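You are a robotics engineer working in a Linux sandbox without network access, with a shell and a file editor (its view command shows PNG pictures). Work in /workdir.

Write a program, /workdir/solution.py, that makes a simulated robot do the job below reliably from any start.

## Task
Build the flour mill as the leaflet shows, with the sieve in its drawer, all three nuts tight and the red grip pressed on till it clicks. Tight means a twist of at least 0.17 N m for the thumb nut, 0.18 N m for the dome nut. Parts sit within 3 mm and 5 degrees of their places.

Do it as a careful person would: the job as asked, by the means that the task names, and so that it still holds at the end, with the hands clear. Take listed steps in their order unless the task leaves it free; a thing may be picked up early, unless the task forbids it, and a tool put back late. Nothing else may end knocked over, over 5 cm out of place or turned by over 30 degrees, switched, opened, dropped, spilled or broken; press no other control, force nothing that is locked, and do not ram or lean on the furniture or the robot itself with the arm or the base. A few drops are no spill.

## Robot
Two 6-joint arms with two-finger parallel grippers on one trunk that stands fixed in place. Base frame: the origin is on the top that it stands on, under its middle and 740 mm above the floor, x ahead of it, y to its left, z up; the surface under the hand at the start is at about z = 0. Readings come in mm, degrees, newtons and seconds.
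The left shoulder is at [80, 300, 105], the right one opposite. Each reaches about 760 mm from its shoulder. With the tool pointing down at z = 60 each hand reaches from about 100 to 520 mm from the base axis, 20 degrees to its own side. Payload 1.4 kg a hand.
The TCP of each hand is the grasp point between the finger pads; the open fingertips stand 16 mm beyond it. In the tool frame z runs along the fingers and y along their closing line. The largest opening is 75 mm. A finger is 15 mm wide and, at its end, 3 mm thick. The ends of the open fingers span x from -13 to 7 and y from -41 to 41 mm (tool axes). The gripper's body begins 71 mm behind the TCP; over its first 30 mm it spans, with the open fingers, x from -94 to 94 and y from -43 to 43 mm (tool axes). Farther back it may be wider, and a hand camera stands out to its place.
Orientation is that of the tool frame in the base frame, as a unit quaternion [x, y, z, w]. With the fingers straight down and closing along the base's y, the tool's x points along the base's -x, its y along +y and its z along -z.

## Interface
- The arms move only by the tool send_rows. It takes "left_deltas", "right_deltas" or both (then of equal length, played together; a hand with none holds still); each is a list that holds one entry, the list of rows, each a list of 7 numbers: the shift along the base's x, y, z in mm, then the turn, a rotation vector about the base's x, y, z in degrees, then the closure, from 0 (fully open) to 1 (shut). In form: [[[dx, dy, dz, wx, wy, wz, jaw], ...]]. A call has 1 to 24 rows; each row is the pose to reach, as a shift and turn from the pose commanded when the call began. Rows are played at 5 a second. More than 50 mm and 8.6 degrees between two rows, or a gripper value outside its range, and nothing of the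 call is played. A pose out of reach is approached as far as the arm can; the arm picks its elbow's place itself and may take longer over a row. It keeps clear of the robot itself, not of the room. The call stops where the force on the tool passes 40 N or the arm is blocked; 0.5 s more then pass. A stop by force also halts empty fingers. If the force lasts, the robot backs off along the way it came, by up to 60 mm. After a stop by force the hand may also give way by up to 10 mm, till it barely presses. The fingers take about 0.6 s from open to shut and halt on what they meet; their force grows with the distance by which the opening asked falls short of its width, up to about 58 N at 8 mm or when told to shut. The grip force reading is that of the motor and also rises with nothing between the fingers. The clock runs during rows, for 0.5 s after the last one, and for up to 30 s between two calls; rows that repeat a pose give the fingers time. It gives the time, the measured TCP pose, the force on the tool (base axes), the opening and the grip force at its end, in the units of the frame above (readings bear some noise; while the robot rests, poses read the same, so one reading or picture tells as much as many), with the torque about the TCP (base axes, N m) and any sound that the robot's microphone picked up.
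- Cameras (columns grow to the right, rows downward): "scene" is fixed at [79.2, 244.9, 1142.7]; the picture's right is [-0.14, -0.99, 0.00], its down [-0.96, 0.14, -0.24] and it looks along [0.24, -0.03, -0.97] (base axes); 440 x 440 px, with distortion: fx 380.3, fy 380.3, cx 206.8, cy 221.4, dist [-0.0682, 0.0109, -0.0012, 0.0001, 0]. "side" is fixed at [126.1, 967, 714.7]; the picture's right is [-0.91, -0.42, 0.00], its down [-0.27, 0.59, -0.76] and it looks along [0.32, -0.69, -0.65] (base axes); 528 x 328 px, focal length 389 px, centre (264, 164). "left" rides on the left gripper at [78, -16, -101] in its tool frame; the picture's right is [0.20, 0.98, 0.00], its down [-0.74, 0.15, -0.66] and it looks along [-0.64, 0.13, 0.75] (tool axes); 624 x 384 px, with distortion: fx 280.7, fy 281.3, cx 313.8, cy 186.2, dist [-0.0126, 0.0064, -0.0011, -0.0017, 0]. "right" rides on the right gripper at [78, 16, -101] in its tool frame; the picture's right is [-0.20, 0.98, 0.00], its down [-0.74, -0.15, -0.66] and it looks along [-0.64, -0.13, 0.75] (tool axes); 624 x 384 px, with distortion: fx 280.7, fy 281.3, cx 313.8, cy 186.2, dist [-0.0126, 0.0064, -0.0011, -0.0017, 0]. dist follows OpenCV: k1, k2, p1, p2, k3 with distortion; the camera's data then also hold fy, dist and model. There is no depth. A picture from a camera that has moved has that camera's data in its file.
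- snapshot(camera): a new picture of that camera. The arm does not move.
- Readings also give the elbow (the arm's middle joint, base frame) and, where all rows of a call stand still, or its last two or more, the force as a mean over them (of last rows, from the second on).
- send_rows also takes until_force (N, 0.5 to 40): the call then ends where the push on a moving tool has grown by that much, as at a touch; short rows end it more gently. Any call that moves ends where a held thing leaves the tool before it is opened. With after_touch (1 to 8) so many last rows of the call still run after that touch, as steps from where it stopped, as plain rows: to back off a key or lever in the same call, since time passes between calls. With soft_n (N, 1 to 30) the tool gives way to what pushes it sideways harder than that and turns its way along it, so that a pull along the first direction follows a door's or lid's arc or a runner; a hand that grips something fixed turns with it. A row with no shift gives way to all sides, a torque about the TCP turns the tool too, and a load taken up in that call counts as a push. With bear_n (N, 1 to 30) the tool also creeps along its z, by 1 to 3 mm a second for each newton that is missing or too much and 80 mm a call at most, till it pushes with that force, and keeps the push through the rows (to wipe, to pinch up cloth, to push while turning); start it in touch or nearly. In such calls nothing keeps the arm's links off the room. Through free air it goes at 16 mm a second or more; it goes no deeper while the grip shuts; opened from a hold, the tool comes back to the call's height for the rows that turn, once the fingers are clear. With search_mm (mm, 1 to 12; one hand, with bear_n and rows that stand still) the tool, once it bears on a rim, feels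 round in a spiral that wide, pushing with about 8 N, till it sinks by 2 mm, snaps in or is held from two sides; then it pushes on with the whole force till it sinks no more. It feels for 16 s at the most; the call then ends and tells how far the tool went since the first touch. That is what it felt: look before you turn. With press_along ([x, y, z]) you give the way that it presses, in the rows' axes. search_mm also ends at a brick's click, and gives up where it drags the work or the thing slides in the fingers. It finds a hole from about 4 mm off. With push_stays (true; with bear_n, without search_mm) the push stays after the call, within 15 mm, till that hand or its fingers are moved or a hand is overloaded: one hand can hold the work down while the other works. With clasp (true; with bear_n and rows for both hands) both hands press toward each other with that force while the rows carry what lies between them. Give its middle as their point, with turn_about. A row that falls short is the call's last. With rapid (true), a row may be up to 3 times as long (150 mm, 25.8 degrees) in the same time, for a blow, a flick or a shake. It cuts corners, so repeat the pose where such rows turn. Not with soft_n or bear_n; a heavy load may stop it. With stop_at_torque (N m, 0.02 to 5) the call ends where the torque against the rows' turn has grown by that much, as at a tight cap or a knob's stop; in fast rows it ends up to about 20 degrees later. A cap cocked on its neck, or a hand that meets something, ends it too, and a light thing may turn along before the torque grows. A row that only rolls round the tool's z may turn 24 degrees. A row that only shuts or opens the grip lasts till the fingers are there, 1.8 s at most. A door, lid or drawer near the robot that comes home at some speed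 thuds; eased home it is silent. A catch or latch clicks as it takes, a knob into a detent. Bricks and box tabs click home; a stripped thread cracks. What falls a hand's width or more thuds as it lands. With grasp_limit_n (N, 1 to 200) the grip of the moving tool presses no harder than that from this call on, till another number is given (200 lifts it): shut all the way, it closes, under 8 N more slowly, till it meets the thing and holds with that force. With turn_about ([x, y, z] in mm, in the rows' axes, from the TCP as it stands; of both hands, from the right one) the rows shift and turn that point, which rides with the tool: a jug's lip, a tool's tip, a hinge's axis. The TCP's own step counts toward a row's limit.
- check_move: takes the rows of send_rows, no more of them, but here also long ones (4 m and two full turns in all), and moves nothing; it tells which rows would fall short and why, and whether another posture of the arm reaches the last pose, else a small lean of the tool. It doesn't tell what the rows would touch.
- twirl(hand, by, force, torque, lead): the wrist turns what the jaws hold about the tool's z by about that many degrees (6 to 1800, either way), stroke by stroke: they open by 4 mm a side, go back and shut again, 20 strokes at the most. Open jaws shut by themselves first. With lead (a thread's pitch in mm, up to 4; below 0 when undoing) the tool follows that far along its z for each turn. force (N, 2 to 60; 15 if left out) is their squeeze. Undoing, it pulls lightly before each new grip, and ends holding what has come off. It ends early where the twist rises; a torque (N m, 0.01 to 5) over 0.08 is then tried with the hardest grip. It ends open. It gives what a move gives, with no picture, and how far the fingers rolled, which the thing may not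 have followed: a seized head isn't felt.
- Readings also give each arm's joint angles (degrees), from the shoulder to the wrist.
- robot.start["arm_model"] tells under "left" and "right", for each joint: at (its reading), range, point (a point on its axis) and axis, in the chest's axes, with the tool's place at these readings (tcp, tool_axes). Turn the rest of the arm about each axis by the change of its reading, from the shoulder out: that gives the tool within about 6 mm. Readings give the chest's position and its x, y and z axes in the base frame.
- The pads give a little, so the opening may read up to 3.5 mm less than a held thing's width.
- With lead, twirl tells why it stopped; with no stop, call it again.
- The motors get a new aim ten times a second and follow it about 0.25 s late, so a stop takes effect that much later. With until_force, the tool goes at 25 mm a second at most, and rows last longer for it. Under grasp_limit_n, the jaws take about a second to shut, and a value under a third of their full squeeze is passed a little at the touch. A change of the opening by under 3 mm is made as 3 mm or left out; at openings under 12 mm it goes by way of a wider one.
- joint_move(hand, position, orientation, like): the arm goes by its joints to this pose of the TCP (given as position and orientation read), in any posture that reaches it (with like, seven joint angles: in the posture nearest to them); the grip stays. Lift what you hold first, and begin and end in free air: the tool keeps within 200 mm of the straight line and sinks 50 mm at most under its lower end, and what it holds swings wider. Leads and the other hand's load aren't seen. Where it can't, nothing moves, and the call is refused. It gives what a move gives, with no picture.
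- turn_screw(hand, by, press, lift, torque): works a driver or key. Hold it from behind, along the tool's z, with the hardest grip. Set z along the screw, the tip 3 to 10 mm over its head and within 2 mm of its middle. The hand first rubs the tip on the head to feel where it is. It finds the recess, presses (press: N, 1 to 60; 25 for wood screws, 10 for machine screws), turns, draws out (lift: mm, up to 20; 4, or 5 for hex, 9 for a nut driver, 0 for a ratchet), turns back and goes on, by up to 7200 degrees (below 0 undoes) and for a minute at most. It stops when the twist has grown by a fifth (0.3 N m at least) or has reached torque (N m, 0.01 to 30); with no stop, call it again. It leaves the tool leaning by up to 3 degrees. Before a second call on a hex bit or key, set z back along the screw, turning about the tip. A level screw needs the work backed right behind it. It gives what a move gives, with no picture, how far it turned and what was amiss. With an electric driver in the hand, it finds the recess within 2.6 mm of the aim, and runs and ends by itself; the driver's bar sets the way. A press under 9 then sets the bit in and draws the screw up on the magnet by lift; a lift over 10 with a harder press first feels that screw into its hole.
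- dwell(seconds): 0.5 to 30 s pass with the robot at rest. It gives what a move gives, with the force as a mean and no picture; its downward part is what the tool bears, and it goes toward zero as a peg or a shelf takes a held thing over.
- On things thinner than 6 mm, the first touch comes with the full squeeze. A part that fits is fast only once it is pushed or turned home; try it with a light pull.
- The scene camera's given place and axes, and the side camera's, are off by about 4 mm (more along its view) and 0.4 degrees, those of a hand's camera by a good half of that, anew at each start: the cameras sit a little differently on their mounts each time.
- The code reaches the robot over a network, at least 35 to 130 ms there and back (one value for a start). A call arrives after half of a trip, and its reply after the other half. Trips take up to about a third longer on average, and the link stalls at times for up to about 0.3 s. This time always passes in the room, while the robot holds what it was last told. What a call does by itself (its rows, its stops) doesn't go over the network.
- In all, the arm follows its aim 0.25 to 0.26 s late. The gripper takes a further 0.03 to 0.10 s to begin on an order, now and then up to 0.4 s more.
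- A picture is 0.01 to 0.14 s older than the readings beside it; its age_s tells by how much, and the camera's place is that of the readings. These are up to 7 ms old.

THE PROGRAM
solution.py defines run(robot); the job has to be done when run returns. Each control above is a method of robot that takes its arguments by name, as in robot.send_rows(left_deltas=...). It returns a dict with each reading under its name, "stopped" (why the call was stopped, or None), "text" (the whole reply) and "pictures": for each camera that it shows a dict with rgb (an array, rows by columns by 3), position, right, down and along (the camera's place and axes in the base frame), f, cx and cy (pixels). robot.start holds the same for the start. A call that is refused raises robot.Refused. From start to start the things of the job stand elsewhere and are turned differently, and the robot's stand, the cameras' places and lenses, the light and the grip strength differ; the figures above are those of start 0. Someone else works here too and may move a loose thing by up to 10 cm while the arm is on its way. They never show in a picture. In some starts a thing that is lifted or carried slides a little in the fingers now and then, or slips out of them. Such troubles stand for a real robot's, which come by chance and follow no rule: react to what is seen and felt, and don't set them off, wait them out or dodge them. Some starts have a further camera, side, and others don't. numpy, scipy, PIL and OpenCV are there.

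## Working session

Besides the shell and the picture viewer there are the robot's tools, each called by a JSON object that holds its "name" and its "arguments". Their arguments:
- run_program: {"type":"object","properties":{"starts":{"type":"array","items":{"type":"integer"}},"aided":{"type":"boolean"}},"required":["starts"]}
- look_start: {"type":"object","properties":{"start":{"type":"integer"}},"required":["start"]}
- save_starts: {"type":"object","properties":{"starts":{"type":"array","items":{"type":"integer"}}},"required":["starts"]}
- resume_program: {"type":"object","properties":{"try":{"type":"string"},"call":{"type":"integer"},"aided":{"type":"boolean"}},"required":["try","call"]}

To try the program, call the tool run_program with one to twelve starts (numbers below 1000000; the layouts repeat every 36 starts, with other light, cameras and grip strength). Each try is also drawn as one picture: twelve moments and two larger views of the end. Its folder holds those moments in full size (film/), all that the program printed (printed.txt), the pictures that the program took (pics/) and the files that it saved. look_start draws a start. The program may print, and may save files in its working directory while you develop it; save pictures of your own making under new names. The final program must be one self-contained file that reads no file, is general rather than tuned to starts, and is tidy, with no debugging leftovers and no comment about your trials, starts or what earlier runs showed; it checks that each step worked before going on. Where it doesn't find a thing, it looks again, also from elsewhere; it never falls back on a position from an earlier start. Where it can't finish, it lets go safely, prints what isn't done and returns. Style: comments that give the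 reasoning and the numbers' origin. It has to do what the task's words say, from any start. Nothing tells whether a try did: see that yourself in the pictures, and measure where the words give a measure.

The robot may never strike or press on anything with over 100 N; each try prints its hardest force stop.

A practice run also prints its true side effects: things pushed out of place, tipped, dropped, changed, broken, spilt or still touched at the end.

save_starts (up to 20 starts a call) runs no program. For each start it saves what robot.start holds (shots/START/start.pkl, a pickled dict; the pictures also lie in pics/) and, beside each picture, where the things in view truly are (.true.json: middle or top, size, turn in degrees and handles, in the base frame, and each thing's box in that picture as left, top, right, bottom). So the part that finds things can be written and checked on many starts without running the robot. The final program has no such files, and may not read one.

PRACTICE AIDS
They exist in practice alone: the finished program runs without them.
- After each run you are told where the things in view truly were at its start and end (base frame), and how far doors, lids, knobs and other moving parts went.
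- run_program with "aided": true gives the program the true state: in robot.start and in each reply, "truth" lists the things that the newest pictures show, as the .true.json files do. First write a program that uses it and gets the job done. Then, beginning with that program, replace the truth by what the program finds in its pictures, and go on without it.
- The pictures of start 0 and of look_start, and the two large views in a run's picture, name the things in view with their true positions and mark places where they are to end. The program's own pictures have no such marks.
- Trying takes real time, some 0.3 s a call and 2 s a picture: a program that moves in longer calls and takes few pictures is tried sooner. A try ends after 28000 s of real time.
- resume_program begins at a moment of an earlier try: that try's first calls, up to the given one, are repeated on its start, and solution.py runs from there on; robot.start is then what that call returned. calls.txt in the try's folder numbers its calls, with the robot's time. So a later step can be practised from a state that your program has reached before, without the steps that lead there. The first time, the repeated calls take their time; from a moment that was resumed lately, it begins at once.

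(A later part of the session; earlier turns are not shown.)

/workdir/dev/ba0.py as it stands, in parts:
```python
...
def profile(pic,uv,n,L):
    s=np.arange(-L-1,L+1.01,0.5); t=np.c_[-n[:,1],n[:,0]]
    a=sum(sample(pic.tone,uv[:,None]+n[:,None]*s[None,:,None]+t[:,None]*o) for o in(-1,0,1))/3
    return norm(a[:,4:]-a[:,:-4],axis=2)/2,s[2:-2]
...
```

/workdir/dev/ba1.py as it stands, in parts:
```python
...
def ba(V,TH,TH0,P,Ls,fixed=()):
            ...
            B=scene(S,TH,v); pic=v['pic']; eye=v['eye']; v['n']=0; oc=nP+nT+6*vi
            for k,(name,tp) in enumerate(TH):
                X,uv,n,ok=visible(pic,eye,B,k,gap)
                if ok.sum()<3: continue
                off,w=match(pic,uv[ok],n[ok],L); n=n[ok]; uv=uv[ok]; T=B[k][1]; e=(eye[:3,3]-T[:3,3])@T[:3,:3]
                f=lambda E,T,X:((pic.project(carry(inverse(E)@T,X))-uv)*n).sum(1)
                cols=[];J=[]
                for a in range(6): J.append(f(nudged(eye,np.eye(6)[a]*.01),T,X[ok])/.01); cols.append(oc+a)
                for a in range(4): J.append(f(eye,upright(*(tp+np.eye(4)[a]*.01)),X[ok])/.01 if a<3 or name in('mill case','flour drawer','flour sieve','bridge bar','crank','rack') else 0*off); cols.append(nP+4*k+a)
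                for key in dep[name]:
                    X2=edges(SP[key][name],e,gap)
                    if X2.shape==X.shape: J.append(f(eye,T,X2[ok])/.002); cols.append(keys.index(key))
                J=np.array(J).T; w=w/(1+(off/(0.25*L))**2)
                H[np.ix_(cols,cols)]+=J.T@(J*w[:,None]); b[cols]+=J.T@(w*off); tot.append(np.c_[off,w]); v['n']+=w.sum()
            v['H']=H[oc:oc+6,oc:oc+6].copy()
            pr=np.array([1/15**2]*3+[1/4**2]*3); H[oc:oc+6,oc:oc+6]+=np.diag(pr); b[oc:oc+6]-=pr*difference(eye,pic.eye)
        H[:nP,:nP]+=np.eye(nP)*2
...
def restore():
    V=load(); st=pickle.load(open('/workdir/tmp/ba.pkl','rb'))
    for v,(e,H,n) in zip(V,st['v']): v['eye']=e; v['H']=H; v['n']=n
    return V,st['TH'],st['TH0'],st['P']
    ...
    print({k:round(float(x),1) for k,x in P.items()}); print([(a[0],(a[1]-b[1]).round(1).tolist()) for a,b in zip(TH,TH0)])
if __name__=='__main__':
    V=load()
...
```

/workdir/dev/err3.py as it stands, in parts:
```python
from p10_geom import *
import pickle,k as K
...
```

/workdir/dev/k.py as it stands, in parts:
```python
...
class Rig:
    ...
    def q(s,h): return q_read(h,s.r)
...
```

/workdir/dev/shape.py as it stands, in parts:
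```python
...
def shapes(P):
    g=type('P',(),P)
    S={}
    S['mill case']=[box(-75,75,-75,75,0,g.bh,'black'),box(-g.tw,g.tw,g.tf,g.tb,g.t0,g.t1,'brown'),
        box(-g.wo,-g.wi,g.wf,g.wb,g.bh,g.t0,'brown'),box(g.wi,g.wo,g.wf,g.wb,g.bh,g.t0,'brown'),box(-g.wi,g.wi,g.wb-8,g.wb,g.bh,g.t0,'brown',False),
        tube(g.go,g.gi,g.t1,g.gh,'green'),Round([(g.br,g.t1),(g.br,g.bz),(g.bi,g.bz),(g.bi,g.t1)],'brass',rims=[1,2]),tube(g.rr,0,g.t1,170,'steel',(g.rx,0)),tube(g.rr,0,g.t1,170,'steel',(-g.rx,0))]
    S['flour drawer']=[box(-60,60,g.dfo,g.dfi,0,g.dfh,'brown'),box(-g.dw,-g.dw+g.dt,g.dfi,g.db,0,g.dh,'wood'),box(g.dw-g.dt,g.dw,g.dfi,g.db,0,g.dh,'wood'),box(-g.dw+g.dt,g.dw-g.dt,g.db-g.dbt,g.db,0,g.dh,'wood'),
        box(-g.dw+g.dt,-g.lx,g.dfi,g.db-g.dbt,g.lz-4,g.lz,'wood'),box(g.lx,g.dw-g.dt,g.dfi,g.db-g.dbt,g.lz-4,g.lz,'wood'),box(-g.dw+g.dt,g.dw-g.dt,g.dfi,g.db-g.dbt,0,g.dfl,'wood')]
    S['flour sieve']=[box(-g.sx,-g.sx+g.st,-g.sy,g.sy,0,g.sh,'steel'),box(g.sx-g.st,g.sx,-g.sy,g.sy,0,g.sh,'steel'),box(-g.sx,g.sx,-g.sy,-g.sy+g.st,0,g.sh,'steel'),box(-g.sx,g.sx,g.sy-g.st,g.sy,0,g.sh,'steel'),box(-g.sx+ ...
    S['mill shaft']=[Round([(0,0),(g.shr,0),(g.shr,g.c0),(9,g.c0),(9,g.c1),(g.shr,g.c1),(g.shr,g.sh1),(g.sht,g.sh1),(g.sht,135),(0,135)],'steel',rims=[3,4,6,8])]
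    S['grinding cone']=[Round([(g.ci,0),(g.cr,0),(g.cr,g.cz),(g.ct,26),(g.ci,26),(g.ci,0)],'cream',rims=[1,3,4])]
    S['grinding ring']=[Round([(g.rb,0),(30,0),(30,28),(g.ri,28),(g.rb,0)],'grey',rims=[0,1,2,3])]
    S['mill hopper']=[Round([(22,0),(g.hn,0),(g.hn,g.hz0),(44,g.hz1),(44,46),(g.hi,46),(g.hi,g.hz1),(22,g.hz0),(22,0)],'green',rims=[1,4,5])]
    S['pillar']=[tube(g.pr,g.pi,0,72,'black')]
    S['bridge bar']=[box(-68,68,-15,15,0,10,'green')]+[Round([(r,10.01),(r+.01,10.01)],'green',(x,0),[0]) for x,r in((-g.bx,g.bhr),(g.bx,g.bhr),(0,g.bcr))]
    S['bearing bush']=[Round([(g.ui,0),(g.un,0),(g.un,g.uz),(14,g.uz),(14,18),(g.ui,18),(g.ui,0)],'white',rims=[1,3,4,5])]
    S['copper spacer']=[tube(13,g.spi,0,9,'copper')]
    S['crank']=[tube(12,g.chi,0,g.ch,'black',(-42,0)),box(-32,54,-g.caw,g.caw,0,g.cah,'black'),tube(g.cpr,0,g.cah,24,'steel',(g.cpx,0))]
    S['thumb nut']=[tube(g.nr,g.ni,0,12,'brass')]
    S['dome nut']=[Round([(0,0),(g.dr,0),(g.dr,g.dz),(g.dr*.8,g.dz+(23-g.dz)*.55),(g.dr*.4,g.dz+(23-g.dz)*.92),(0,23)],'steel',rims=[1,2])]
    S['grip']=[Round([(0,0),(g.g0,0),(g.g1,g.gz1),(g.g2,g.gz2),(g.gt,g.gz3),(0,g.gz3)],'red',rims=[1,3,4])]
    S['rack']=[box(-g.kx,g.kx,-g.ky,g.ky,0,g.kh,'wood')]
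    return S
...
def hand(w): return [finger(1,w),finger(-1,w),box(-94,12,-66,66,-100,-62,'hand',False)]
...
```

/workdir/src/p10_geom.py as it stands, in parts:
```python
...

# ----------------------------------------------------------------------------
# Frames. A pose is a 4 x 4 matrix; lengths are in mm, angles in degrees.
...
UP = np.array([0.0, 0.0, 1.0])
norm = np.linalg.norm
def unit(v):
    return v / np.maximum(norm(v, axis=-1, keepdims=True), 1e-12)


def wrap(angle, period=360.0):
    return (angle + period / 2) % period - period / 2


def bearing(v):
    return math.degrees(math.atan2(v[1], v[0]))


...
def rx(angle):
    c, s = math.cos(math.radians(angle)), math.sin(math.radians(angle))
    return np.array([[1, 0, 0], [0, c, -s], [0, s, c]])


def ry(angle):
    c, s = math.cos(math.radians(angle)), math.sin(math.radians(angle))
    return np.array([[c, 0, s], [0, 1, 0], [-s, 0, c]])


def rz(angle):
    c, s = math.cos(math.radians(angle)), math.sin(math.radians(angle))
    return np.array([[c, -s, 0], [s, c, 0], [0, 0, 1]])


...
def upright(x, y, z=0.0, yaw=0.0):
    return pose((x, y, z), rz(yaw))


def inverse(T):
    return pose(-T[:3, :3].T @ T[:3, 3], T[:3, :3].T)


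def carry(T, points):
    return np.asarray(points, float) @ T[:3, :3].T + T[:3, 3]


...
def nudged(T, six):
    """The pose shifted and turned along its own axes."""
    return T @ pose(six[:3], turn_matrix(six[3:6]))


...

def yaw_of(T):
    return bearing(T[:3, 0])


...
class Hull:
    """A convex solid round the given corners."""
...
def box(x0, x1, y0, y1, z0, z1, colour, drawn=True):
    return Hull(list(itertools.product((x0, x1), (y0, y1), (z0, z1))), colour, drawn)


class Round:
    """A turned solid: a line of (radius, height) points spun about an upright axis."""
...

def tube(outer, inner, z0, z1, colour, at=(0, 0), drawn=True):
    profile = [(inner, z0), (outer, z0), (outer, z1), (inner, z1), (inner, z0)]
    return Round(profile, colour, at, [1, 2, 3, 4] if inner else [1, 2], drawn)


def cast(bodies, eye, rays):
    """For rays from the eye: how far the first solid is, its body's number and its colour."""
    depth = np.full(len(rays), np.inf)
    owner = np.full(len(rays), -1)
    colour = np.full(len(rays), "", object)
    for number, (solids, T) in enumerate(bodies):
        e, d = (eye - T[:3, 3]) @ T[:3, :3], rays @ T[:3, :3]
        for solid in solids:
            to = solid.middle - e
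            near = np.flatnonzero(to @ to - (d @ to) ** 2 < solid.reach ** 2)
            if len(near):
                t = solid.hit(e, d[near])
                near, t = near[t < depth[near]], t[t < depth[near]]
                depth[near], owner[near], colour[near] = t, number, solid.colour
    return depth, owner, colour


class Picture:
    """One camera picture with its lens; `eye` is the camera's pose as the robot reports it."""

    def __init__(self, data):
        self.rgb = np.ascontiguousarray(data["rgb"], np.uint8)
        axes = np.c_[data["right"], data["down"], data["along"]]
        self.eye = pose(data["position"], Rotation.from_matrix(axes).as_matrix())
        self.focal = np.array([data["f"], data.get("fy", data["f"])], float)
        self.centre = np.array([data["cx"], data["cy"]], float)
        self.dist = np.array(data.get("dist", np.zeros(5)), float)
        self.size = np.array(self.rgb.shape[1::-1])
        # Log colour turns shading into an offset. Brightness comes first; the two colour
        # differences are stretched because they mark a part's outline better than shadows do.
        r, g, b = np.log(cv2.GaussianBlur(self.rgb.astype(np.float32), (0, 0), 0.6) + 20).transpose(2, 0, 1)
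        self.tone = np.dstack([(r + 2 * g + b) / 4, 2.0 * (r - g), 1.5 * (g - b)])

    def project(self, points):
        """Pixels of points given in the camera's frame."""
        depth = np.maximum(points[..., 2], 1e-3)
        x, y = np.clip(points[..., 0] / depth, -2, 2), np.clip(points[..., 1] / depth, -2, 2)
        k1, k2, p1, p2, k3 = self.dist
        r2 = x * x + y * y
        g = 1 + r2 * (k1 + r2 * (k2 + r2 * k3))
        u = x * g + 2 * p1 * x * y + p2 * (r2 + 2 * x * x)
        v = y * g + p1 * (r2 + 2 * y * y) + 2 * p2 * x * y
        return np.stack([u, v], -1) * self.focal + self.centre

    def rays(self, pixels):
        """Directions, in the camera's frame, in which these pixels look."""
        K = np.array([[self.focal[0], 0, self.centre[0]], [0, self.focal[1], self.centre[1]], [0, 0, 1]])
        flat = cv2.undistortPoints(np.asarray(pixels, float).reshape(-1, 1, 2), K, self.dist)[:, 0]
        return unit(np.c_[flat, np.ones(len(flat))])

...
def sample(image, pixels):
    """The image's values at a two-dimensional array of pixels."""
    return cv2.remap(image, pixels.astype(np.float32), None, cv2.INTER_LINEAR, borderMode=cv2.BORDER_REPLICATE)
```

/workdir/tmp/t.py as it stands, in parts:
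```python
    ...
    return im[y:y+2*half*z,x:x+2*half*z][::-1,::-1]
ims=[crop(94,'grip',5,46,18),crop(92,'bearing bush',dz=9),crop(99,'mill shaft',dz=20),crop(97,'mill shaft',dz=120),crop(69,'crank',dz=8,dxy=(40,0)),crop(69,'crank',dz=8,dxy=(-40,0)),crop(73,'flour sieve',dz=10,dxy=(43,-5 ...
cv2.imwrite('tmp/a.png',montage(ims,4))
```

View /workdir/tmp/a.png

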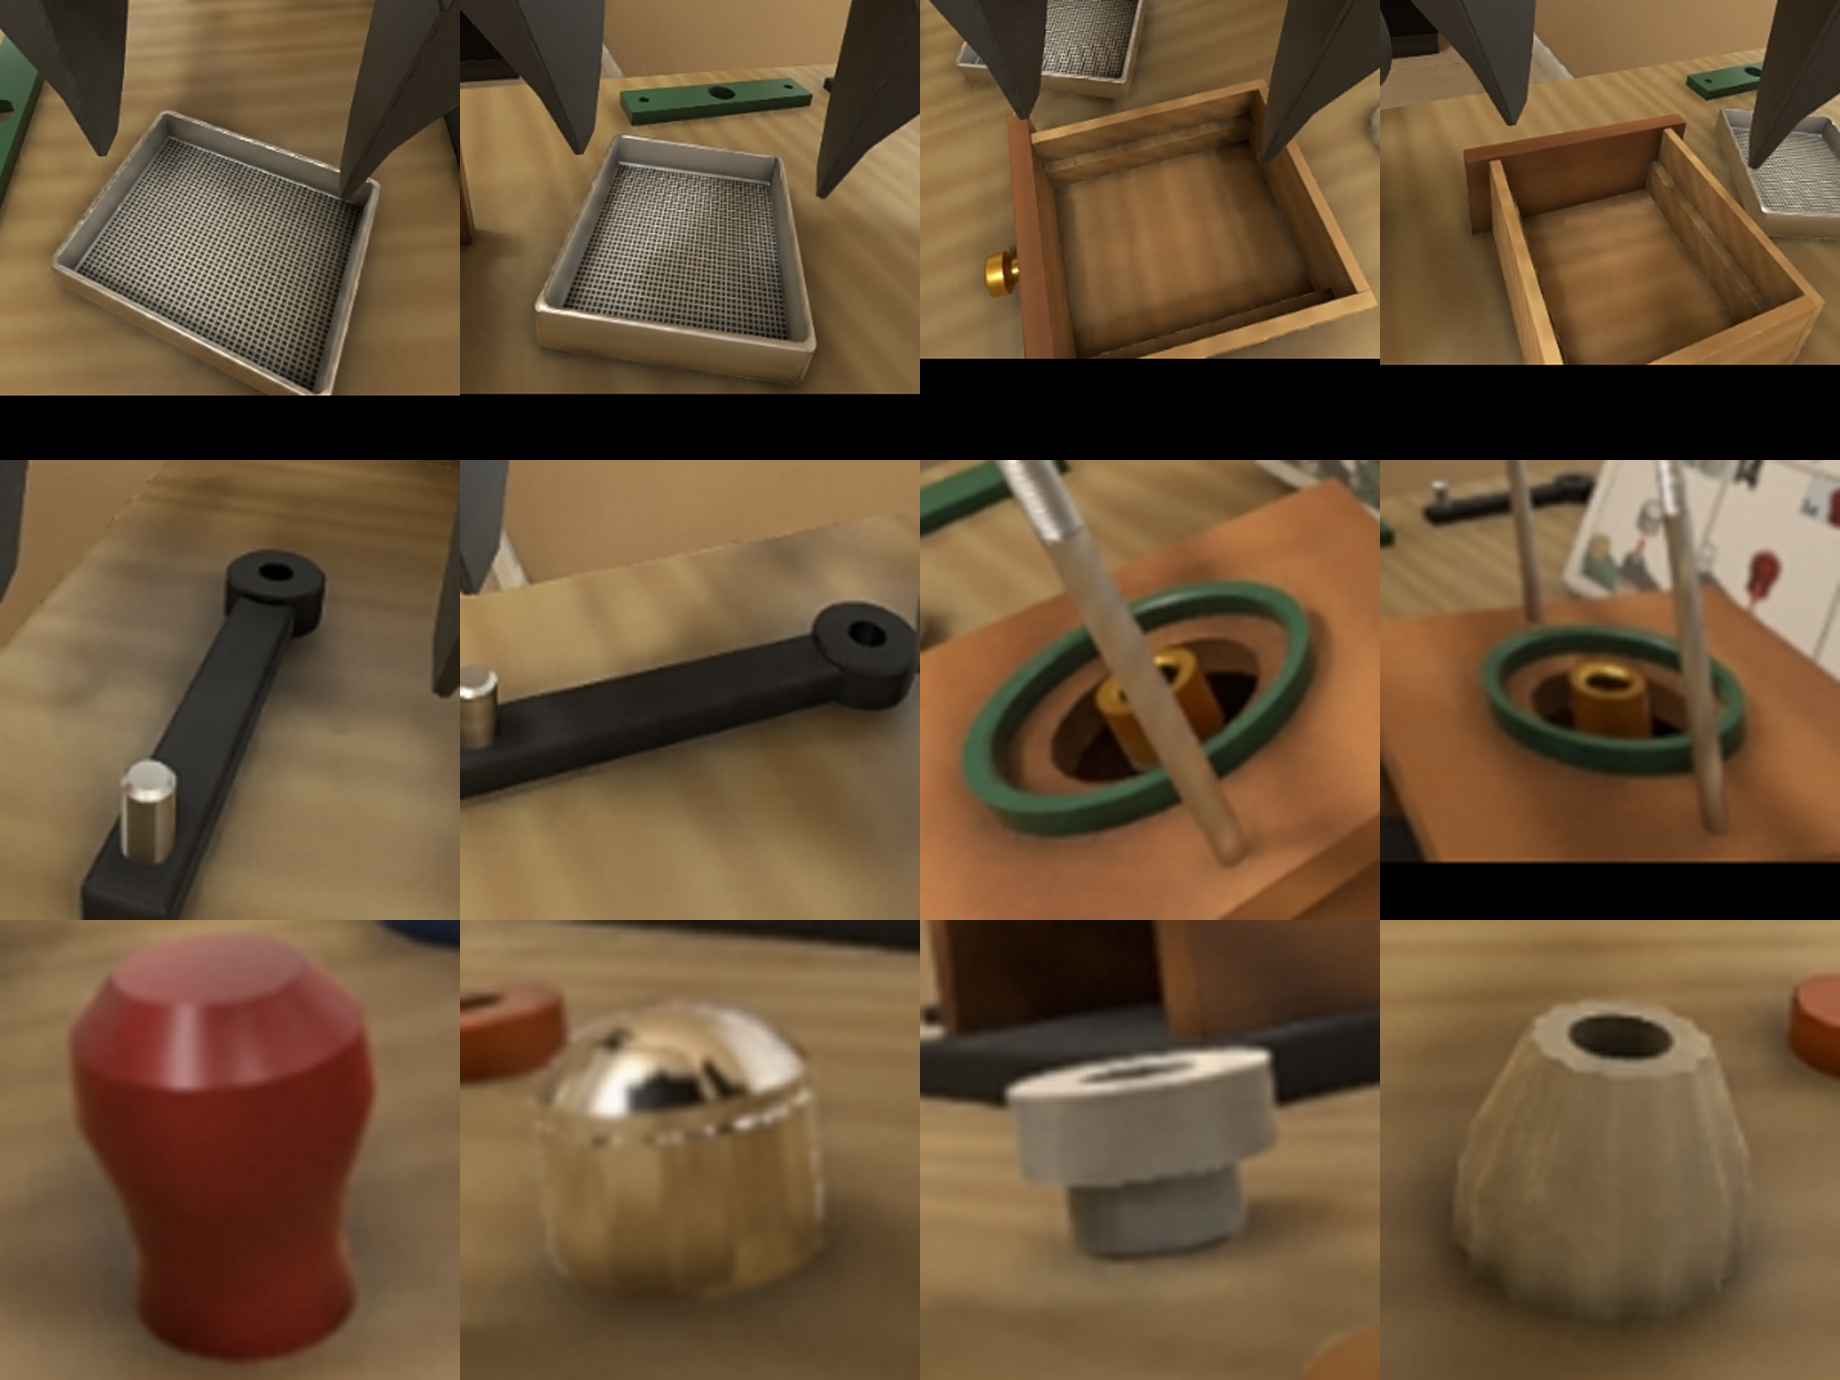

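```bash
cd /workdir; python - <<'E'
import re
s=open('src/p10_geom.py').read()
# the picture class moves to the vision part
i=s.index('class Picture:')
open('tmp/picture_old.txt','w').write(s[i:])
open('dev/p10_old.py','w').write(s)
s=s[:i].rstrip()+'\n'
s=s.replace('''def tube(outer''','''class Wire:
    """Edges to look for that belong to no solid of their own."""

    drawn, reach, middle = True, 0.0, np.zeros(3)

    def __init__(self, corners, lines):
        self.corners, self.lines = np.array(corners, float), lines

    edges = Hull.edges


def tube(outer''')
s=s.replace('''def yaw_of(T):''','''def adjoint(T):
    """Takes a small nudge of the pose T to the same motion as seen at the outer frame's origin."""
    A = np.kron(np.eye(2), T[:3, :3])
    A[:3, 3:] = np.cross(T[:3, 3], T[:3, :3].T).T * math.radians(1)
    return A


def yaw_of(T):''')
open('src/p10_geom.py','w').write(s)
E
sed -i 's/from p10_geom import \*/from p10_old import */' dev/*.py
cat > src/p20_models.py <<'E'
# ----------------------------------------------------------------------------
# The kit and the hand. All sizes were measured by fitting these solids to
# close pictures of the parts. A part's origin is the middle of its foot.
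# ----------------------------------------------------------------------------

ROD_X, ROD_TOP = 56.0, 170.0  # the case's two rods stand on its x axis; the drawer opens to -y
FLOOR, DECK, BEARING_TOP = 10.5, 74.0, 81.8  # heights of the case's floor, top plate and bearing
SHAFT_LENGTH, COLLAR = 135.0, 18.0  # the shaft's collar begins this far above its foot
CRANK_PIN_X, CRANK_PIN_TOP = 85.0, 24.0  # from the crank's hub
RACK_PITCH, RACK_FLOOR = 56.0, 5.0  # the rack holds pillar, pillar, shaft in a row along its y


def pin(radius, z0, z1, x=0.0):
    return Round([(0, z0), (radius, z0), (radius, z1 - 1), (radius - 1, z1), (0, z1)], "steel", (x, 0), [3])


def circle(radius, z, x=0.0):
    return Round([(radius, z), (radius + 0.01, z)], "", (x, 0), [0])


def tray(x, y, wall, z0, z1, colour):
    return [box(-x, wall - x, -y, y, z0, z1, colour, False), box(x - wall, x, -y, y, z0, z1, colour, False),
            box(-x, x, -y, wall - y, z0, z1, colour, False), box(-x, x, y - wall, y, z0, z1, colour, False)]


def rectangle(x0, x1, y0, y1, z, trim=0.0):
    """The four sides of a level rectangle, each shortened at both ends."""
    corners = [(x0 + trim, y0, z), (x1 - trim, y0, z), (x0 + trim, y1, z), (x1 - trim, y1, z),
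               (x0, y0 + trim, z), (x0, y1 - trim, z), (x1, y0 + trim, z), (x1, y1 - trim, z)]
    return Wire(corners, [(0, 1), (2, 3), (4, 5), (6, 7)])


SHAPES = {
    "case": [
        box(-75, 75, -75, 75, 0, FLOOR, "black"), box(-68, 68, -68, 68, 62, DECK, "brown"),
        box(-62, -51.5, -62, 62, FLOOR, 62, "brown"), box(51.5, 62, -62, 62, FLOOR, 62, "brown"),
        box(-52, 52, 52, 62, FLOOR, 62, "brown", False), tube(34.7, 30.2, DECK, 81.3, "green"),
        Round([(10, DECK), (10, BEARING_TOP), (5.2, BEARING_TOP), (5.2, DECK)], "brass", rims=[1, 2]),
        pin(3, DECK, ROD_TOP, ROD_X), pin(3, DECK, ROD_TOP, -ROD_X)],
    # The drawer's origin is the point that ends over the middle of the case.
    "drawer": [
        box(-60, 60, -72, -62, 0, 47.7, "brown"), box(-50, -44.7, -62, 50, 0, 46, "wood", False),
        box(44.7, 50, -62, 50, 0, 46, "wood", False), box(-50, 50, 45, 50, 0, 46, "wood", False),
        box(-50, 50, -62, 50, 0, 4, "wood", False), box(-8, 8, -90, -83, 16, 32, "brass", False),
        Wire([(-50, -62, 46), (-50, 50, 46), (50, 50, 46), (50, -62, 46), (-50, -62, 0), (-50, 50, 0),
              (50, 50, 0), (50, -62, 0), (-44.7, -62, 46), (-44.7, 45, 46), (44.7, 45, 46), (44.7, -62, 46)],
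             [(0, 1), (1, 2), (2, 3), (4, 5), (5, 6), (6, 7), (1, 5), (2, 6), (8, 9), (9, 10), (10, 11)])],
    "sieve": [
        *tray(43.5, 52.5, 2, 0, 18.5, "steel"), box(-42, 42, -51, 51, 0, 2, "mesh", False),
        rectangle(-42.6, 42.6, -51.8, 51.8, 18.7, 4), rectangle(-43.5, 43.5, -52.5, 52.5, 0, 4),
        rectangle(-41.3, 41.3, -50.3, 50.3, 2.2, 4)],
    "rack": [box(-26, 26, -82, 82, 0, 21, "wood")],
    "shaft": [Round([(0, 0), (5, 0), (5, COLLAR), (9, COLLAR), (9, 21), (5.7, 21), (5.7, 103), (4, 103),
                     (4, 134), (3, SHAFT_LENGTH), (0, SHAFT_LENGTH)], "steel", rims=[4, 6, 9])],
    "cone": [Round([(6, 0), (17.7, 0), (17.7, 9), (10.8, 26), (6, 26), (6, 0)], "cream", rims=[1, 3, 4])],
    "ring": [Round([(20.3, 0), (30, 0), (30, 28), (23.6, 28), (20.3, 0)], "grey", rims=[0, 1, 2, 3])],
    "hopper": [Round([(30.3, 0), (33, 0), (33, 11.5), (44, 34), (44, 46), (40.5, 46), (40.5, 35), (23, 9),
                      (23, 6), (30.3, 6), (30.3, 0)], "green", rims=[1, 4, 5])],
    "pillar": [tube(8.5, 3.0, 0, 72, "black")],
    "bridge": [box(-68, 68, -15, 15, 0, 10, "green"), circle(8.5, 10.01), circle(3.4, 10.01, ROD_X),
               circle(3.4, 10.01, -ROD_X)],
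    "thumb nut": [tube(11.9, 2.7, 0, 12, "brass")],
    "bush": [Round([(5.9, 0), (8.3, 0), (8.3, 9), (14, 9), (14, 18), (5.9, 18), (5.9, 0)], "white",
                   rims=[1, 3, 4, 5])],
    "spacer": [tube(13, 4.0, 0, 9, "copper")],
    "crank": [tube(12, 4.0, 0, 10, "black"), box(10, 96, -7.2, 7.2, 0, 8, "black"),
              pin(4, 8, CRANK_PIN_TOP, CRANK_PIN_X)],
    "dome nut": [Round([(0, 0), (12.5, 0), (12.5, 14.5), (11.6, 15), (9, 19.3), (5, 22), (0, 23)], "mirror",
                       rims=[1, 2])],
    "grip": [Round([(0, 0), (11.3, 0), (10.6, 9), (15.8, 26), (15.8, 30), (10, 37), (0, 37)], "red",
                   rims=[1, 5])],
}
ROUND = {kind for kind, solids in SHAPES.items() if len(solids) == 1 and isinstance(solids[0], Round)}

FINGER_TIP, FINGER_FRONT = 15.0, 6.3  # z of the tip and x of the edge that faces the camera (tool frame)
FULL_OPENING = 75.0


def finger_corners(side, opening):
    """A finger is a thin blade near its tip and a wedge from there up to its rail."""
    blade = [(6.3, 0, 15), (-7, 0, 14), (6.3, 2.8, 15), (-7, 2.8, 14), (6.3, 0, -12), (-28, 0, -12),
             (6.3, 7.5, -12), (-28, 7.5, -12)]
    wedge = blade[4:] + [(6.3, 0, -62), (6.3, 25, -52), (6.3, 25, -62), (-60, 0, -50), (-94, 0, -62),
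                         (-94, 14, -62)]
    return [(np.array(c) + (0, opening / 2, 0)) * (1, side, 1) for c in (blade, wedge)]


@functools.lru_cache(maxsize=None)
def hand_solids(opening):
    """The hand as its own camera sees it. The fingers' sharp edges tell how that camera is mounted."""
    outline = np.array([(6.2, -0.3, 14.7), (6.3, 1.9, -30), (-6.8, -0.15, 13.2), (-43.5, 1.3, -30),
                        (6.2, 2.75, 14.7), (6.3, 7.45, -11.9), (6.3, 20.85, -44)]) + (0, opening / 2, 0)
    solids = [box(-94, 10, -45, 45, -100, -62, "hand", False)]
    for side in (-1, 1):
        solids += [Hull(c, "hand", False) for c in finger_corners(side, opening)]
        solids.append(Wire(outline * (1, side, 1), [(0, 1), (2, 3), (0, 2), (0, 4), (4, 5), (5, 6)]))
    return solids


def skin(solids, gap):
    """Points on the solids' edges and rims, about `gap` apart, for clearance checks."""
    points = []
    for solid in solids:
        if isinstance(solid, Hull):
            points += [solid.corners, solid.edges(None, gap)[0]]
        elif isinstance(solid, Round):
            for (r0, z0), (r1, z1) in zip(solid.profile, solid.profile[1:]):
                for t in np.arange(0, 1, gap / max(gap, abs(z1 - z0))):
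                    r = r0 + t * (r1 - r0)
                    a = np.linspace(0, 2 * math.pi, int(2 * math.pi * r / gap) + 4, endpoint=False)
                    points.append(solid.at + np.c_[r * np.cos(a), r * np.sin(a), 0 * a + z0 + t * (z1 - z0)])
    return np.vstack(points)
E
cat > src/p30_frames.py <<'E'
# ----------------------------------------------------------------------------
# What is where. The arms' readings are off by degrees, so the arms' errors,
# the cameras' mounts and the things' poses are all estimated together, as a
# tree of frames with one covariance (an extended Kalman filter).
# ----------------------------------------------------------------------------


class Belief:
    def __init__(self):
        self.cov = np.zeros((0, 0))
        self.frames = []

    def add(self, frame, spread):
        n = len(self.cov)
        self.cov = block_diag(self.cov, np.diag(np.square(spread, dtype=float)))
        self.frames.append(frame)
        return slice(n, len(self.cov))

    def link(self, frame, other):
        """How all the errors move `frame` against `other`, in the frame's own axes."""
        return adjoint(inverse(frame.pose)) @ (frame.motion() - other.motion())

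    def learn(self, link, weight, pull):
        """Take in a measurement of link @ errors, given as its information matrix and vector."""
        shared = self.cov @ link.T
        gain = shared @ np.linalg.inv(np.eye(len(link)) + weight @ link @ shared)
        self.cov -= gain @ weight @ shared.T
        self.cov = (self.cov + self.cov.T) / 2
        step = gain @ pull
        for frame in self.frames:
            frame.correct(step[frame.rows])


class Frame:
    """A pose that is fixed to its parent frame (None: the table) and known only roughly."""

    def __init__(self, belief, parent, local, spread):
        self.belief, self.parent, self.local = belief, parent, local
        self.rows = belief.add(self, spread)

    @property
    def pose(self):
        return self.parent.pose @ self.local if self.parent else self.local

    @property
    def place(self):
        return self.pose[:3, 3]

    def motion(self):
        """How all the errors move this frame (6 rows, as from `adjoint`)."""
        motion = self.parent.motion() if self.parent else np.zeros((6, len(self.belief.cov)))
        motion[:, self.rows] = self.own_motion()
        return motion

    def own_motion(self):
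        return adjoint(self.pose)

    def correct(self, step):
        if step.any():
            self.local = nudged(self.local, step)

    def loosen(self, spread):
        self.belief.cov[self.rows, self.rows] += np.diag(np.square(spread, dtype=float))

    def put(self, parent, local, spread):
        """Forget what was known and start again from this pose."""
        self.parent, self.local = parent, local
        self.belief.cov[self.rows, :] = self.belief.cov[:, self.rows] = 0
        self.loosen(spread)

    def hand_to(self, parent):
        """From now on ride with another frame; what is known about the pose is kept."""
        T, cov = self.pose, self.belief.cov
        link = adjoint(inverse(T)) @ (self.motion() - (parent.motion() if parent else 0))
        shared = link @ cov
        cov[self.rows, :], cov[:, self.rows] = shared, shared.T
        cov[self.rows, self.rows] = shared @ link.T
        self.parent, self.local = parent, inverse(parent.pose) @ T if parent else T


class Thing(Frame):
    def __init__(self, belief, kind):
        super().__init__(belief, None, np.eye(4), np.zeros(6))
        self.kind, self.solids = kind, SHAPES.get(kind, [])
        self.known = False


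# The arm's geometry, reduced from robot.start["arm_model"]: a yaw joint, three pitch joints, a wrist
# yaw and a roll. Joint angles here are zero with the upper arm upright.
ARM_BASE = {"left": np.array([60.0, 300.0, 105.0]), "right": np.array([60.0, -300.0, 105.0])}
SHOULDER, UPPER_ARM = np.array([20.0, 0.0, 0.0]), 264.0
FOREARM, WRIST, TCP = np.array([245.0, 0.0, 60.0]), 74.0, np.array([44.0, 0.0, 166.3])
JOINT_LOW = np.array([-148.0, -88, 2, -88, -88, -118])
JOINT_HIGH = np.array([148.0, 118, 175, 88, 88, 118])
FINGERS_DOWN = np.diag([-1.0, 1.0, -1.0])


def linkage(q):
    """The tool's pose, a point on each joint's axis and those axes, all from the arm's base."""
    turret = rz(q[0])
    shoulder = turret @ SHOULDER
    elbow = shoulder + turret @ ry(q[1])[:, 2] * UPPER_ARM
    pitch = elbow + turret @ ry(q[1] + q[2] - 90) @ FOREARM
    link = turret @ ry(q[1] + q[2] + q[3] - 180)
    wrist = pitch - link[:, 2] * WRIST
    rolled = link @ rx(q[4])
    axes = rolled @ rz(q[5]) @ FINGERS_DOWN
    points = np.array([np.zeros(3), shoulder, elbow, pitch, wrist, wrist])
    across = turret[:, 1]
    return pose(wrist + axes @ TCP, axes), points, np.array([UP, across, across, across, link[:, 0], rolled[:, 2]])


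def solve_joints(T):
    """The joint angles for a tool pose given from the arm's base, or None if it is too far."""
    wrist = T[:3, 3] - T[:3, :3] @ TCP
    turret = rz(bearing(wrist))
    M = turret.T @ T[:3, :3] @ FINGERS_DOWN
    slope = math.degrees(math.atan2(M[0, 2], M[2, 2]))
    x, _, z = turret.T @ wrist + ry(slope)[:, 2] * WRIST - SHOULDER
    fore = math.hypot(FOREARM[0], FOREARM[2])
    cosine = (x * x + z * z - UPPER_ARM ** 2 - fore ** 2) / (2 * UPPER_ARM * fore)
    if abs(cosine) > 1:
        return None
    bend = math.acos(cosine)
    q1 = math.degrees(math.atan2(x, z) - math.atan2(fore * math.sin(bend), UPPER_ARM + fore * cosine))
    q2 = math.degrees(bend + math.atan2(FOREARM[2], FOREARM[0]))
    return np.array([bearing(wrist), q1, q2, wrap(slope + 180 - q1 - q2),
                     -math.degrees(math.asin(min(1.0, max(-1.0, M[1, 2])))), bearing(M[1, 1::-1])])


def joint_room(q):
    return -99.0 if q is None else min((q - JOINT_LOW).min(), (JOINT_HIGH - q).min())


def gravity_torques(q):
    """N m on each joint from rough link masses; the joints sag in proportion."""
    T, points, axes = linkage(q)
    middles = np.vstack([(points[1:4] + points[2:5]) / 2, points[4], carry(T, (-39, 0, -96))])
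    weights = np.array([1.47, 0.98, 0.47, 0.4, 0.75]) * 9.81e-3
    levers = middles[None] - points[:, None]
    beyond = np.arange(5)[None] + 1 >= np.arange(6)[:, None]
    moments = ((levers[..., 0] * axes[:, None, 1] - levers[..., 1] * axes[:, None, 0]) * weights * beyond)
    return moments.sum(1)


class Joints(Frame):
    """The tool as the joints carry it: each joint truly stands off its reading by an offset and a sag."""

    def __init__(self, belief, base):
        # Offsets of some 1.5 degrees, and sags in degrees per N m, as pictures of the kit from many
        # postures give them.
        self.errors = np.r_[np.zeros(6), 0, 0.05, 0.05, 0.4, 0.7, 0]
        self.read, self.torques = np.zeros(6), np.zeros(6)
        super().__init__(belief, base, np.eye(4), [1.8] * 6 + [0, 0.04, 0.05, 0.3, 0.4, 0])

    def truly(self, read):
        return read + self.errors[:6] + self.errors[6:] * gravity_torques(read)

    def set(self, read):
        self.read, self.torques = read, gravity_torques(read)
        self.local, self.points, self.axes = linkage(self.truly(read))

    def own_motion(self):
        turns = adjoint(self.parent.pose) @ np.c_[np.cross(self.points, self.axes) * math.radians(1), self.axes].T
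        return np.c_[turns, turns * self.torques]

    def correct(self, step):
        if step.any():
            self.errors = self.errors + step
            self.set(self.read)
E
cat > src/p40_vision.py <<'E'
# ----------------------------------------------------------------------------
# Seeing. A thing is measured by fitting the edges of its model to a picture.
# ----------------------------------------------------------------------------

# Each material's tone (see Picture) less that of the table, and its spread, from pictures of the kit.
TONES = {
    "black": ((-1.0, -0.3, -0.4), (0.3, 0.12, 0.15)),
}


def sample(image, pixels):
    """The image's values at a two-dimensional array of pixels."""
    return cv2.remap(image, pixels.astype(np.float32), None, cv2.INTER_LINEAR, borderMode=cv2.BORDER_REPLICATE)


class Picture:
    """One picture with its lens; `reported` is the camera's pose as the robot gives it."""

    def __init__(self, data):
        self.rgb = np.ascontiguousarray(data["rgb"], np.uint8)
        axes = np.c_[data["right"], data["down"], data["along"]]
        self.reported = pose(data["position"], Rotation.from_matrix(axes).as_matrix())
        self.focal = np.array([data["f"], data.get("fy", data["f"])], float)
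        self.centre = np.array([data["cx"], data["cy"]], float)
        self.dist = np.array(data.get("dist", np.zeros(5)), float)
        self.size = np.array(self.rgb.shape[1::-1])
        # Log colour turns shading into an offset. Brightness comes first; the two colour
        # differences are stretched because they mark a part's outline better than shadows do.
        r, g, b = np.log(cv2.GaussianBlur(self.rgb.astype(np.float32), (0, 0), 0.6) + 20).transpose(2, 0, 1)
        self.tone = np.dstack([(r + 2 * g + b) / 4, 2.0 * (r - g), 1.5 * (g - b)])
        self.table = np.zeros(3, np.float32)
        self.maps = {}

    def project(self, points):
        """Pixels of points given in the camera's frame."""
        depth = np.maximum(points[..., 2], 1e-3)
        x, y = np.clip(points[..., 0] / depth, -2, 2), np.clip(points[..., 1] / depth, -2, 2)
        k1, k2, p1, p2, k3 = self.dist
        r2 = x * x + y * y
        g = 1 + r2 * (k1 + r2 * (k2 + r2 * k3))
        u = x * g + 2 * p1 * x * y + p2 * (r2 + 2 * x * x)
        v = y * g + p1 * (r2 + 2 * y * y) + 2 * p2 * x * y
        return np.stack([u, v], -1) * self.focal + self.centre

    def rays(self, pixels):
        """Directions, in the camera's frame, in which these pixels look."""
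        K = np.array([[self.focal[0], 0, self.centre[0]], [0, self.focal[1], self.centre[1]], [0, 0, 1]])
        flat = cv2.undistortPoints(np.asarray(pixels, float).reshape(-1, 1, 2), K, self.dist)[:, 0]
        return unit(np.c_[flat, np.ones(len(flat))])

    def inside(self, pixels, margin=1):
        return ((pixels >= margin) & (pixels <= self.size - 1 - margin)).all(-1)

    def grain(self, blur):
        """At each pixel the edge direction's double angle, as a vector of length 0 (flat) to 1 (sharp)."""
        if ("grain", blur) not in self.maps:
            if "tensor" not in self.maps:
                gx, gy = cv2.Sobel(self.tone, -1, 1, 0) / 8, cv2.Sobel(self.tone, -1, 0, 1) / 8
                xx, yy, xy = (gx * gx).sum(2), (gy * gy).sum(2), (gx * gy).sum(2)
                # The table's wood grain has slopes up to about 0.03 a pixel.
                self.maps["tensor"] = np.dstack([xx - yy, 2 * xy]) / (xx + yy + 0.04 ** 2)[..., None]
            # Blurring spreads a thin edge out; the factor restores its height.
            self.maps["grain", blur] = cv2.GaussianBlur(self.maps["tensor"], (0, 0), blur) * math.hypot(1, blur / 1.3)
        return self.maps["grain", blur]

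    def likeness(self, colour, blur):
        """At each pixel, from 0 to 1, how much it looks like this material."""
        if (colour, blur) not in self.maps:
            if blur:
                self.maps[colour, blur] = cv2.GaussianBlur(self.likeness(colour, 0), (0, 0), blur)
            else:
                mean, spread = np.array(TONES[colour], np.float32)
                far = np.square((self.tone - self.table - mean) / spread).sum(2)
                self.maps[colour, 0] = 1 / (1 + np.square(far / 6))
        return self.maps[colour, blur]

    def nearest_edges(self, pixels, normals, reach):
        """How far along each normal the best edge lies, and how clear it is (0 to 1)."""
        steps = np.arange(-reach - 1, reach + 1.01, 0.5)
        line = pixels[:, None] + normals[:, None] * steps[:, None]
        along = (normals @ [[0, 1], [-1, 0]])[:, None]
        tone = sum(sample(self.tone, line + along * k) for k in (-1, 0, 1)) / 3
        slope, steps = norm(tone[:, 4:] - tone[:, :-4], axis=2) / 2, steps[2:-2]
        peak = np.zeros(slope.shape, bool)
        peak[:, 1:-1] = (slope[:, 1:-1] >= slope[:, 2:]) & (slope[:, 1:-1] > slope[:, :-2])
        liking = np.minimum(slope, 0.25) * np.exp(-0.5 * (steps / (0.6 * reach)) ** 2)
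        i, j = np.arange(len(pixels)), (peak * liking).argmax(1).clip(1, len(steps) - 2)
        a, b, c = slope[i, j - 1], slope[i, j], slope[i, j + 1]
        offset = steps[j] + 0.25 * (a - c) / np.minimum(a - 2 * b + c, -1e-6)
        return offset * peak[i, j], peak[i, j] * b * b / (b * b + 0.06 ** 2)


class Sight:
    """How solids at a pose should show in a picture: points on their edges, on their faces and
    just outside them, all in the solids' own frame. `others` are (solids, pose) that may hide them."""

    def __init__(self, picture, eye, solids, T, others):
        self.picture, self.view = picture, inverse(eye) @ T
        self.eye = inverse(self.view)[:3, 3]
        self.bodies = [(solids, np.eye(4))] + [(s, inverse(T) @ other) for s, other in others]
        drawn = [s for s in solids if s.drawn]
        self.pixel = norm(self.eye - drawn[0].middle) / picture.focal[0]  # mm a pixel
        edges = [s.edges(self.eye, min(6.0, 2.5 * self.pixel)) for s in drawn]
        points, tangents = (np.vstack(e) for e in zip(*edges))
        keep = (carry(self.view, points)[:, 2] > 20) & picture.inside(self.pixels(points), 3)
        if keep.any():
            keep[keep] = self.unhidden(points[keep])
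        self.points, pixels = points[keep], self.pixels(points[keep])
        self.normals = unit(self.pixels(self.points + 0.1 * tangents[keep]) - pixels) @ [[0, 1], [-1, 0]]
        self.faces = None

    def unhidden(self, points):
        """Points that are in the open, and not so near a hiding thing's rim as to be mixed up with it."""
        rays = points - self.eye
        far = norm(rays, axis=1)
        free = cast(self.bodies, self.eye, unit(rays))[0] > far - 1.0
        for aside in np.vstack([self.view[:2, :3], -self.view[:2, :3]]) * 2.0 * self.pixel:
            free[free] = cast(self.bodies[1:], self.eye, unit(rays[free] + aside))[0] > far[free] - 6.0
        return free

    def pixels(self, points, nudge=None):
        return self.picture.project(carry(self.view if nudge is None else nudged(self.view, nudge), points))

    def slopes(self, points):
        """How the points' pixels move as the solids are nudged: points by 2 by 6."""
        here = self.pixels(points)
        return np.stack([(self.pixels(points, step) - here) * 100 for step in np.eye(6) / 100], -1)

    def paint(self):
        """For each material, points that should show it and points close by that should not."""
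        if self.faces is None:
            pixels = self.pixels(self.points)
            step = max(1.0, math.sqrt(np.prod(np.ptp(pixels, axis=0) + 1)) / 18)
            u, v = (np.arange(a - 3 * step, b + 3 * step, step) for a, b in zip(pixels.min(0), pixels.max(0)))
            grid = np.stack(np.meshgrid(u, v), -1).reshape(-1, 2)
            rays = self.picture.rays(grid) @ self.view[:3, :3]
            depth, owner, colour = cast(self.bodies, self.eye, rays)
            own, seen = owner == 0, self.picture.inside(grid)
            self.faces = []
            for name in sorted(set(colour[own & seen]) & set(TONES)):
                on = own & seen & (colour == name)
                near = cv2.dilate(on.reshape(len(v), -1).astype(np.uint8), np.ones((5, 5))).ravel() > 0
                off = near & seen & (colour != name) & (depth > np.median(depth[on]) - 40)
                points = self.eye + rays * np.where(on, depth, np.median(depth[on]))[:, None]
                self.faces.append((name, points[on], points[off], on.sum() / (own & seen).sum()))
        return self.faces

    def scores(self, place, blur):
        """Edge and colour agreement of many trial poses; place(points) gives their pixels in each."""
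        some = slice(None, None, len(self.points) // 120 + 1)
        nx, ny = self.normals[some].T
        grain = sample(self.picture.grain(blur), place(self.points[some]))
        edge = (grain * np.c_[nx * nx - ny * ny, 2 * nx * ny]).sum(2).mean(1)
        fill = np.zeros(len(edge))
        for name, on, off, share in self.paint():
            likeness = self.picture.likeness(name, blur)
            fill += share * sample(likeness, place(on[::len(on) // 50 + 1])).mean(1)
            if len(off) > 5:
                fill -= share * sample(likeness, place(off[::len(off) // 40 + 1])).mean(1)
        return edge, fill

    def modes(self, cov):
        """The covariance as nudges of one sigma each, sorted by how many pixels they move the outline."""
        values, vectors = np.linalg.eigh(cov)
        root = vectors * np.sqrt(np.maximum(values, 1e-12))
        moves = self.slopes(self.points[::len(self.points) // 30 + 1]).reshape(-1, 6) @ root
        _, sizes, mix = np.linalg.svd(moves / math.sqrt(len(moves) / 2), full_matrices=False)
        return root @ mix.T, sizes

    def search(self, cov, random):
        """The nudge, within some three sigma, that agrees best with the picture: trials are strewn
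        widely on a blurred picture, then ever closer round the best ones on sharper ones."""
        modes, sizes = self.modes(cov)
        if sizes[0] < 0.8:
            return np.zeros(6)
        blur = 4.0 if sizes[0] > 16 else 2.0 if sizes[0] > 4 else 1.0
        count = int(np.clip(12 * np.prod(np.maximum(1, sizes / blur)), 200, 4000))
        trials = random.normal(size=(count, 6)) * 1.4 * (sizes > 0.3)
        trials[0] = 0
        for spread in (2.0 * blur, 1.2 * blur, 0.6 * blur, 0.6, None):
            edge, fill = self.scores(lambda p: self.pixels(p) + np.moveaxis(self.slopes(p) @ modes @ trials.T, 2, 0),
                                     blur)
            best = trials[np.argsort(0.006 * np.square(trials).sum(1) - edge - fill)[:12]]
            if spread is None:
                return modes @ best[0]
            blur = max(1.0, blur / 2)
            width = np.minimum(0.7, spread / np.maximum(sizes, 1e-6)) * (sizes > 0.3)
            trials = np.vstack([best, np.repeat(best, 20, axis=0) + random.normal(size=(240, 6)) * width])


Fit = collections.namedtuple("Fit", "nudge weight pull edge fill count")


def fit(picture, eye, solids, T, others, cov, random):
    """Measure solids that should be at pose T, give or take a nudge of covariance cov.
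    Returns None if they can't be in view."""
    sight = Sight(picture, eye, solids, T, others)
    if len(sight.points) < 12:
        return None
    nudge = sight.search(cov, random)
    if nudge.any():
        sight = Sight(picture, eye, solids, nudged(T, nudge), others)
        if len(sight.points) < 12:
            return None
    first = nudge
    slopes = (sight.slopes(sight.points) * sight.normals[..., None]).sum(1)
    for reach in (3.0, 2.5, 2.0, 2.0):
        offset, clear = picture.nearest_edges(sight.pixels(sight.points, nudge - first), sight.normals, reach)
        # Edges are found to 0.4 pixels, but neighbours err together, so each counts as for 0.7.
        weights = clear / (1 + np.square(offset / (0.3 * reach))) / 0.7 ** 2
        weight = slopes.T @ (slopes * weights[:, None])
        pull = slopes.T @ (weights * offset) + weight @ nudge
        nudge = cov @ np.linalg.solve(np.eye(6) + weight @ cov, pull)
    fill = sight.scores(lambda p: sight.pixels(p, nudge - first)[None], 1.0)[1][0]
    share = sum(face[3] for face in sight.paint())
    edge = np.mean(clear * np.exp(-0.5 * np.square(offset / 0.8)))
    # However many edge points there are, the model's own errors leave a quarter of a pixel.
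    centre = adjoint(pose(sight.points.mean(0)))
    floor = centre @ np.diag(np.square([0.25 * sight.pixel] * 3 + [0.1] * 3)) @ centre.T
    damping = np.linalg.inv(np.eye(6) + weight @ floor)
    return Fit(nudge, damping @ weight, damping @ pull, edge, fill / share if share > 0.3 else None,
               len(sight.points))
E
cat > src/p00_head.py <<'E'
"""Builds the flour mill of the leaflet."""

import collections
import functools
import itertools
import math

import cv2
import numpy as np
from scipy.linalg import block_diag
from scipy.spatial import ConvexHull
from scipy.spatial.transform import Rotation
E
python - <<'E'
s=open('/workdir/src/p10_geom.py').read()
s=s[s.index('# -------'):]
s=s.replace('''            to = solid.middle - e
''','''            to = solid.middle - e
''')
open('/workdir/src/p10_geom.py','w').write(s)
E
cat > dev/build.py <<'E'
"""concatenate src/p*.py -> dev/mill.py (library for dev) ; with 'final' also -> solution.py"""
import glob,sys
s='\n\n'.join(open(f).read().rstrip()+'\n' for f in sorted(glob.glob('/workdir/src/p*.py')))
open('/workdir/dev/mill.py','w').write(s)
if 'final' in sys.argv: open('/workdir/solution.py','w').write(s)
E
cat > dev/col0.py <<'E'
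from mill import *
import ba1,pickle
V,TH,TH0,P=ba1.restore()
KIND={'mill case':'case','flour drawer':'drawer','flour sieve':'sieve','mill shaft':'shaft','grinding cone':'cone','grinding ring':'ring','mill hopper':'hopper','bridge bar':'bridge','bearing bush':'bush','copper spacer':'spacer'}
def tpose(n,p):
    T=upright(*p); k=KIND.get(n,n)
    if k=='drawer': T=T@pose((0,20,0))
    if k=='crank': T=T@pose((-42,0,0))
    return k,T
if __name__=='__main__':
  B=[(SHAPES[k],T) for k,T in (tpose(n,p) for n,p in TH)]
  S={}
  for v in V:
    if v['n']<200: continue
    pic=v['pic']; eye=v['eye']; bodies=B+[(hand_solids(round(v['w'])),eye@inverse(pic.eye)@v['tool'])]
    g=np.stack(np.meshgrid(np.arange(1,624,3),np.arange(1,384,3)),-1); rays=pic.rays(g.reshape(-1,2))@eye[:3,:3].T
    d,o,c=cast(bodies,eye[:3,3],rays); X=eye[:3,3]+rays*(-eye[2,3]/np.minimum(rays[:,2],-1e-6))[:,None]
    c[(o<0)&(X[:,0]>50)&(X[:,0]<500)&(np.abs(X[:,1])<450)]='table'; t=pic.tone[g[...,1],g[...,0]].reshape(-1,3)
    if (c=='table').sum()<500: continue
    t0=np.median(t[c=='table'],0)
    if len(S.get('t0',[]))%8==0: print(v['h'],t0)
    S.setdefault('t0',[]).append(t0[None])
    for m in set(c):
        k=cv2.erode((c==m).reshape(g.shape[:2]).astype(np.uint8),np.ones((3,3))).ravel()>0
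        for oo in set(o[k]): 
            x=t[k&(o==oo)]-t0; S.setdefault((m,TH[oo][0] if 0<=oo<len(TH) else ''),[]).append(x[::len(x)//60+1])
  np.set_printoptions(precision=2,suppress=True,linewidth=200)
  import matplotlib; matplotlib.use('Agg'); import matplotlib.pyplot as plt
  f,ax=plt.subplots(1,3,figsize=(21,9))
  for m in sorted(k for k in S if k!='t0' and k[0]):
    x=np.vstack(S[m]); print(m,len(x),*np.percentile(x,[10,50,90],0).T)
    x=x[::len(x)//150+1]
    for a,(i,j) in zip(ax,((1,2),(1,0),(2,0))): a.plot(x[:,i],x[:,j],'.',ms=3); a.text(np.median(x[:,i]),np.median(x[:,j]),m[0])
  plt.tight_layout(); plt.savefig('/workdir/tmp/a.png',dpi=85)
E
export PYTHONPATH=$PYTHONPATH:/workdir/tmp:/workdir/dev:/workdir/src OMP_NUM_THREADS=1; python dev/build.py; python dev/col0.py
```

```text
left [4.98 0.34 0.51]
left [4.95 0.39 0.57]
left [4.89 0.38 0.56]
left [5.04 0.35 0.52]
right [4.94 0.35 0.5 ]
right [4.87 0.38 0.52]
right [5.01 0.33 0.46]
right [4.87 0.38 0.51]
left [4.94 0.37 0.55]
right [4.85 0.38 0.54]
right [4.81 0.36 0.43]
right [4.74 0.41 0.55]Traceback (most recent call last):
  File "/workdir/dev/col0.py", line 28, in <module>
    import matplotlib; matplotlib.use('Agg'); import matplotlib.pyplot as plt
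    ^^^^^^^^^^^^^^^^^
ModuleNotFoundError: No module named 'matplotlib'
```

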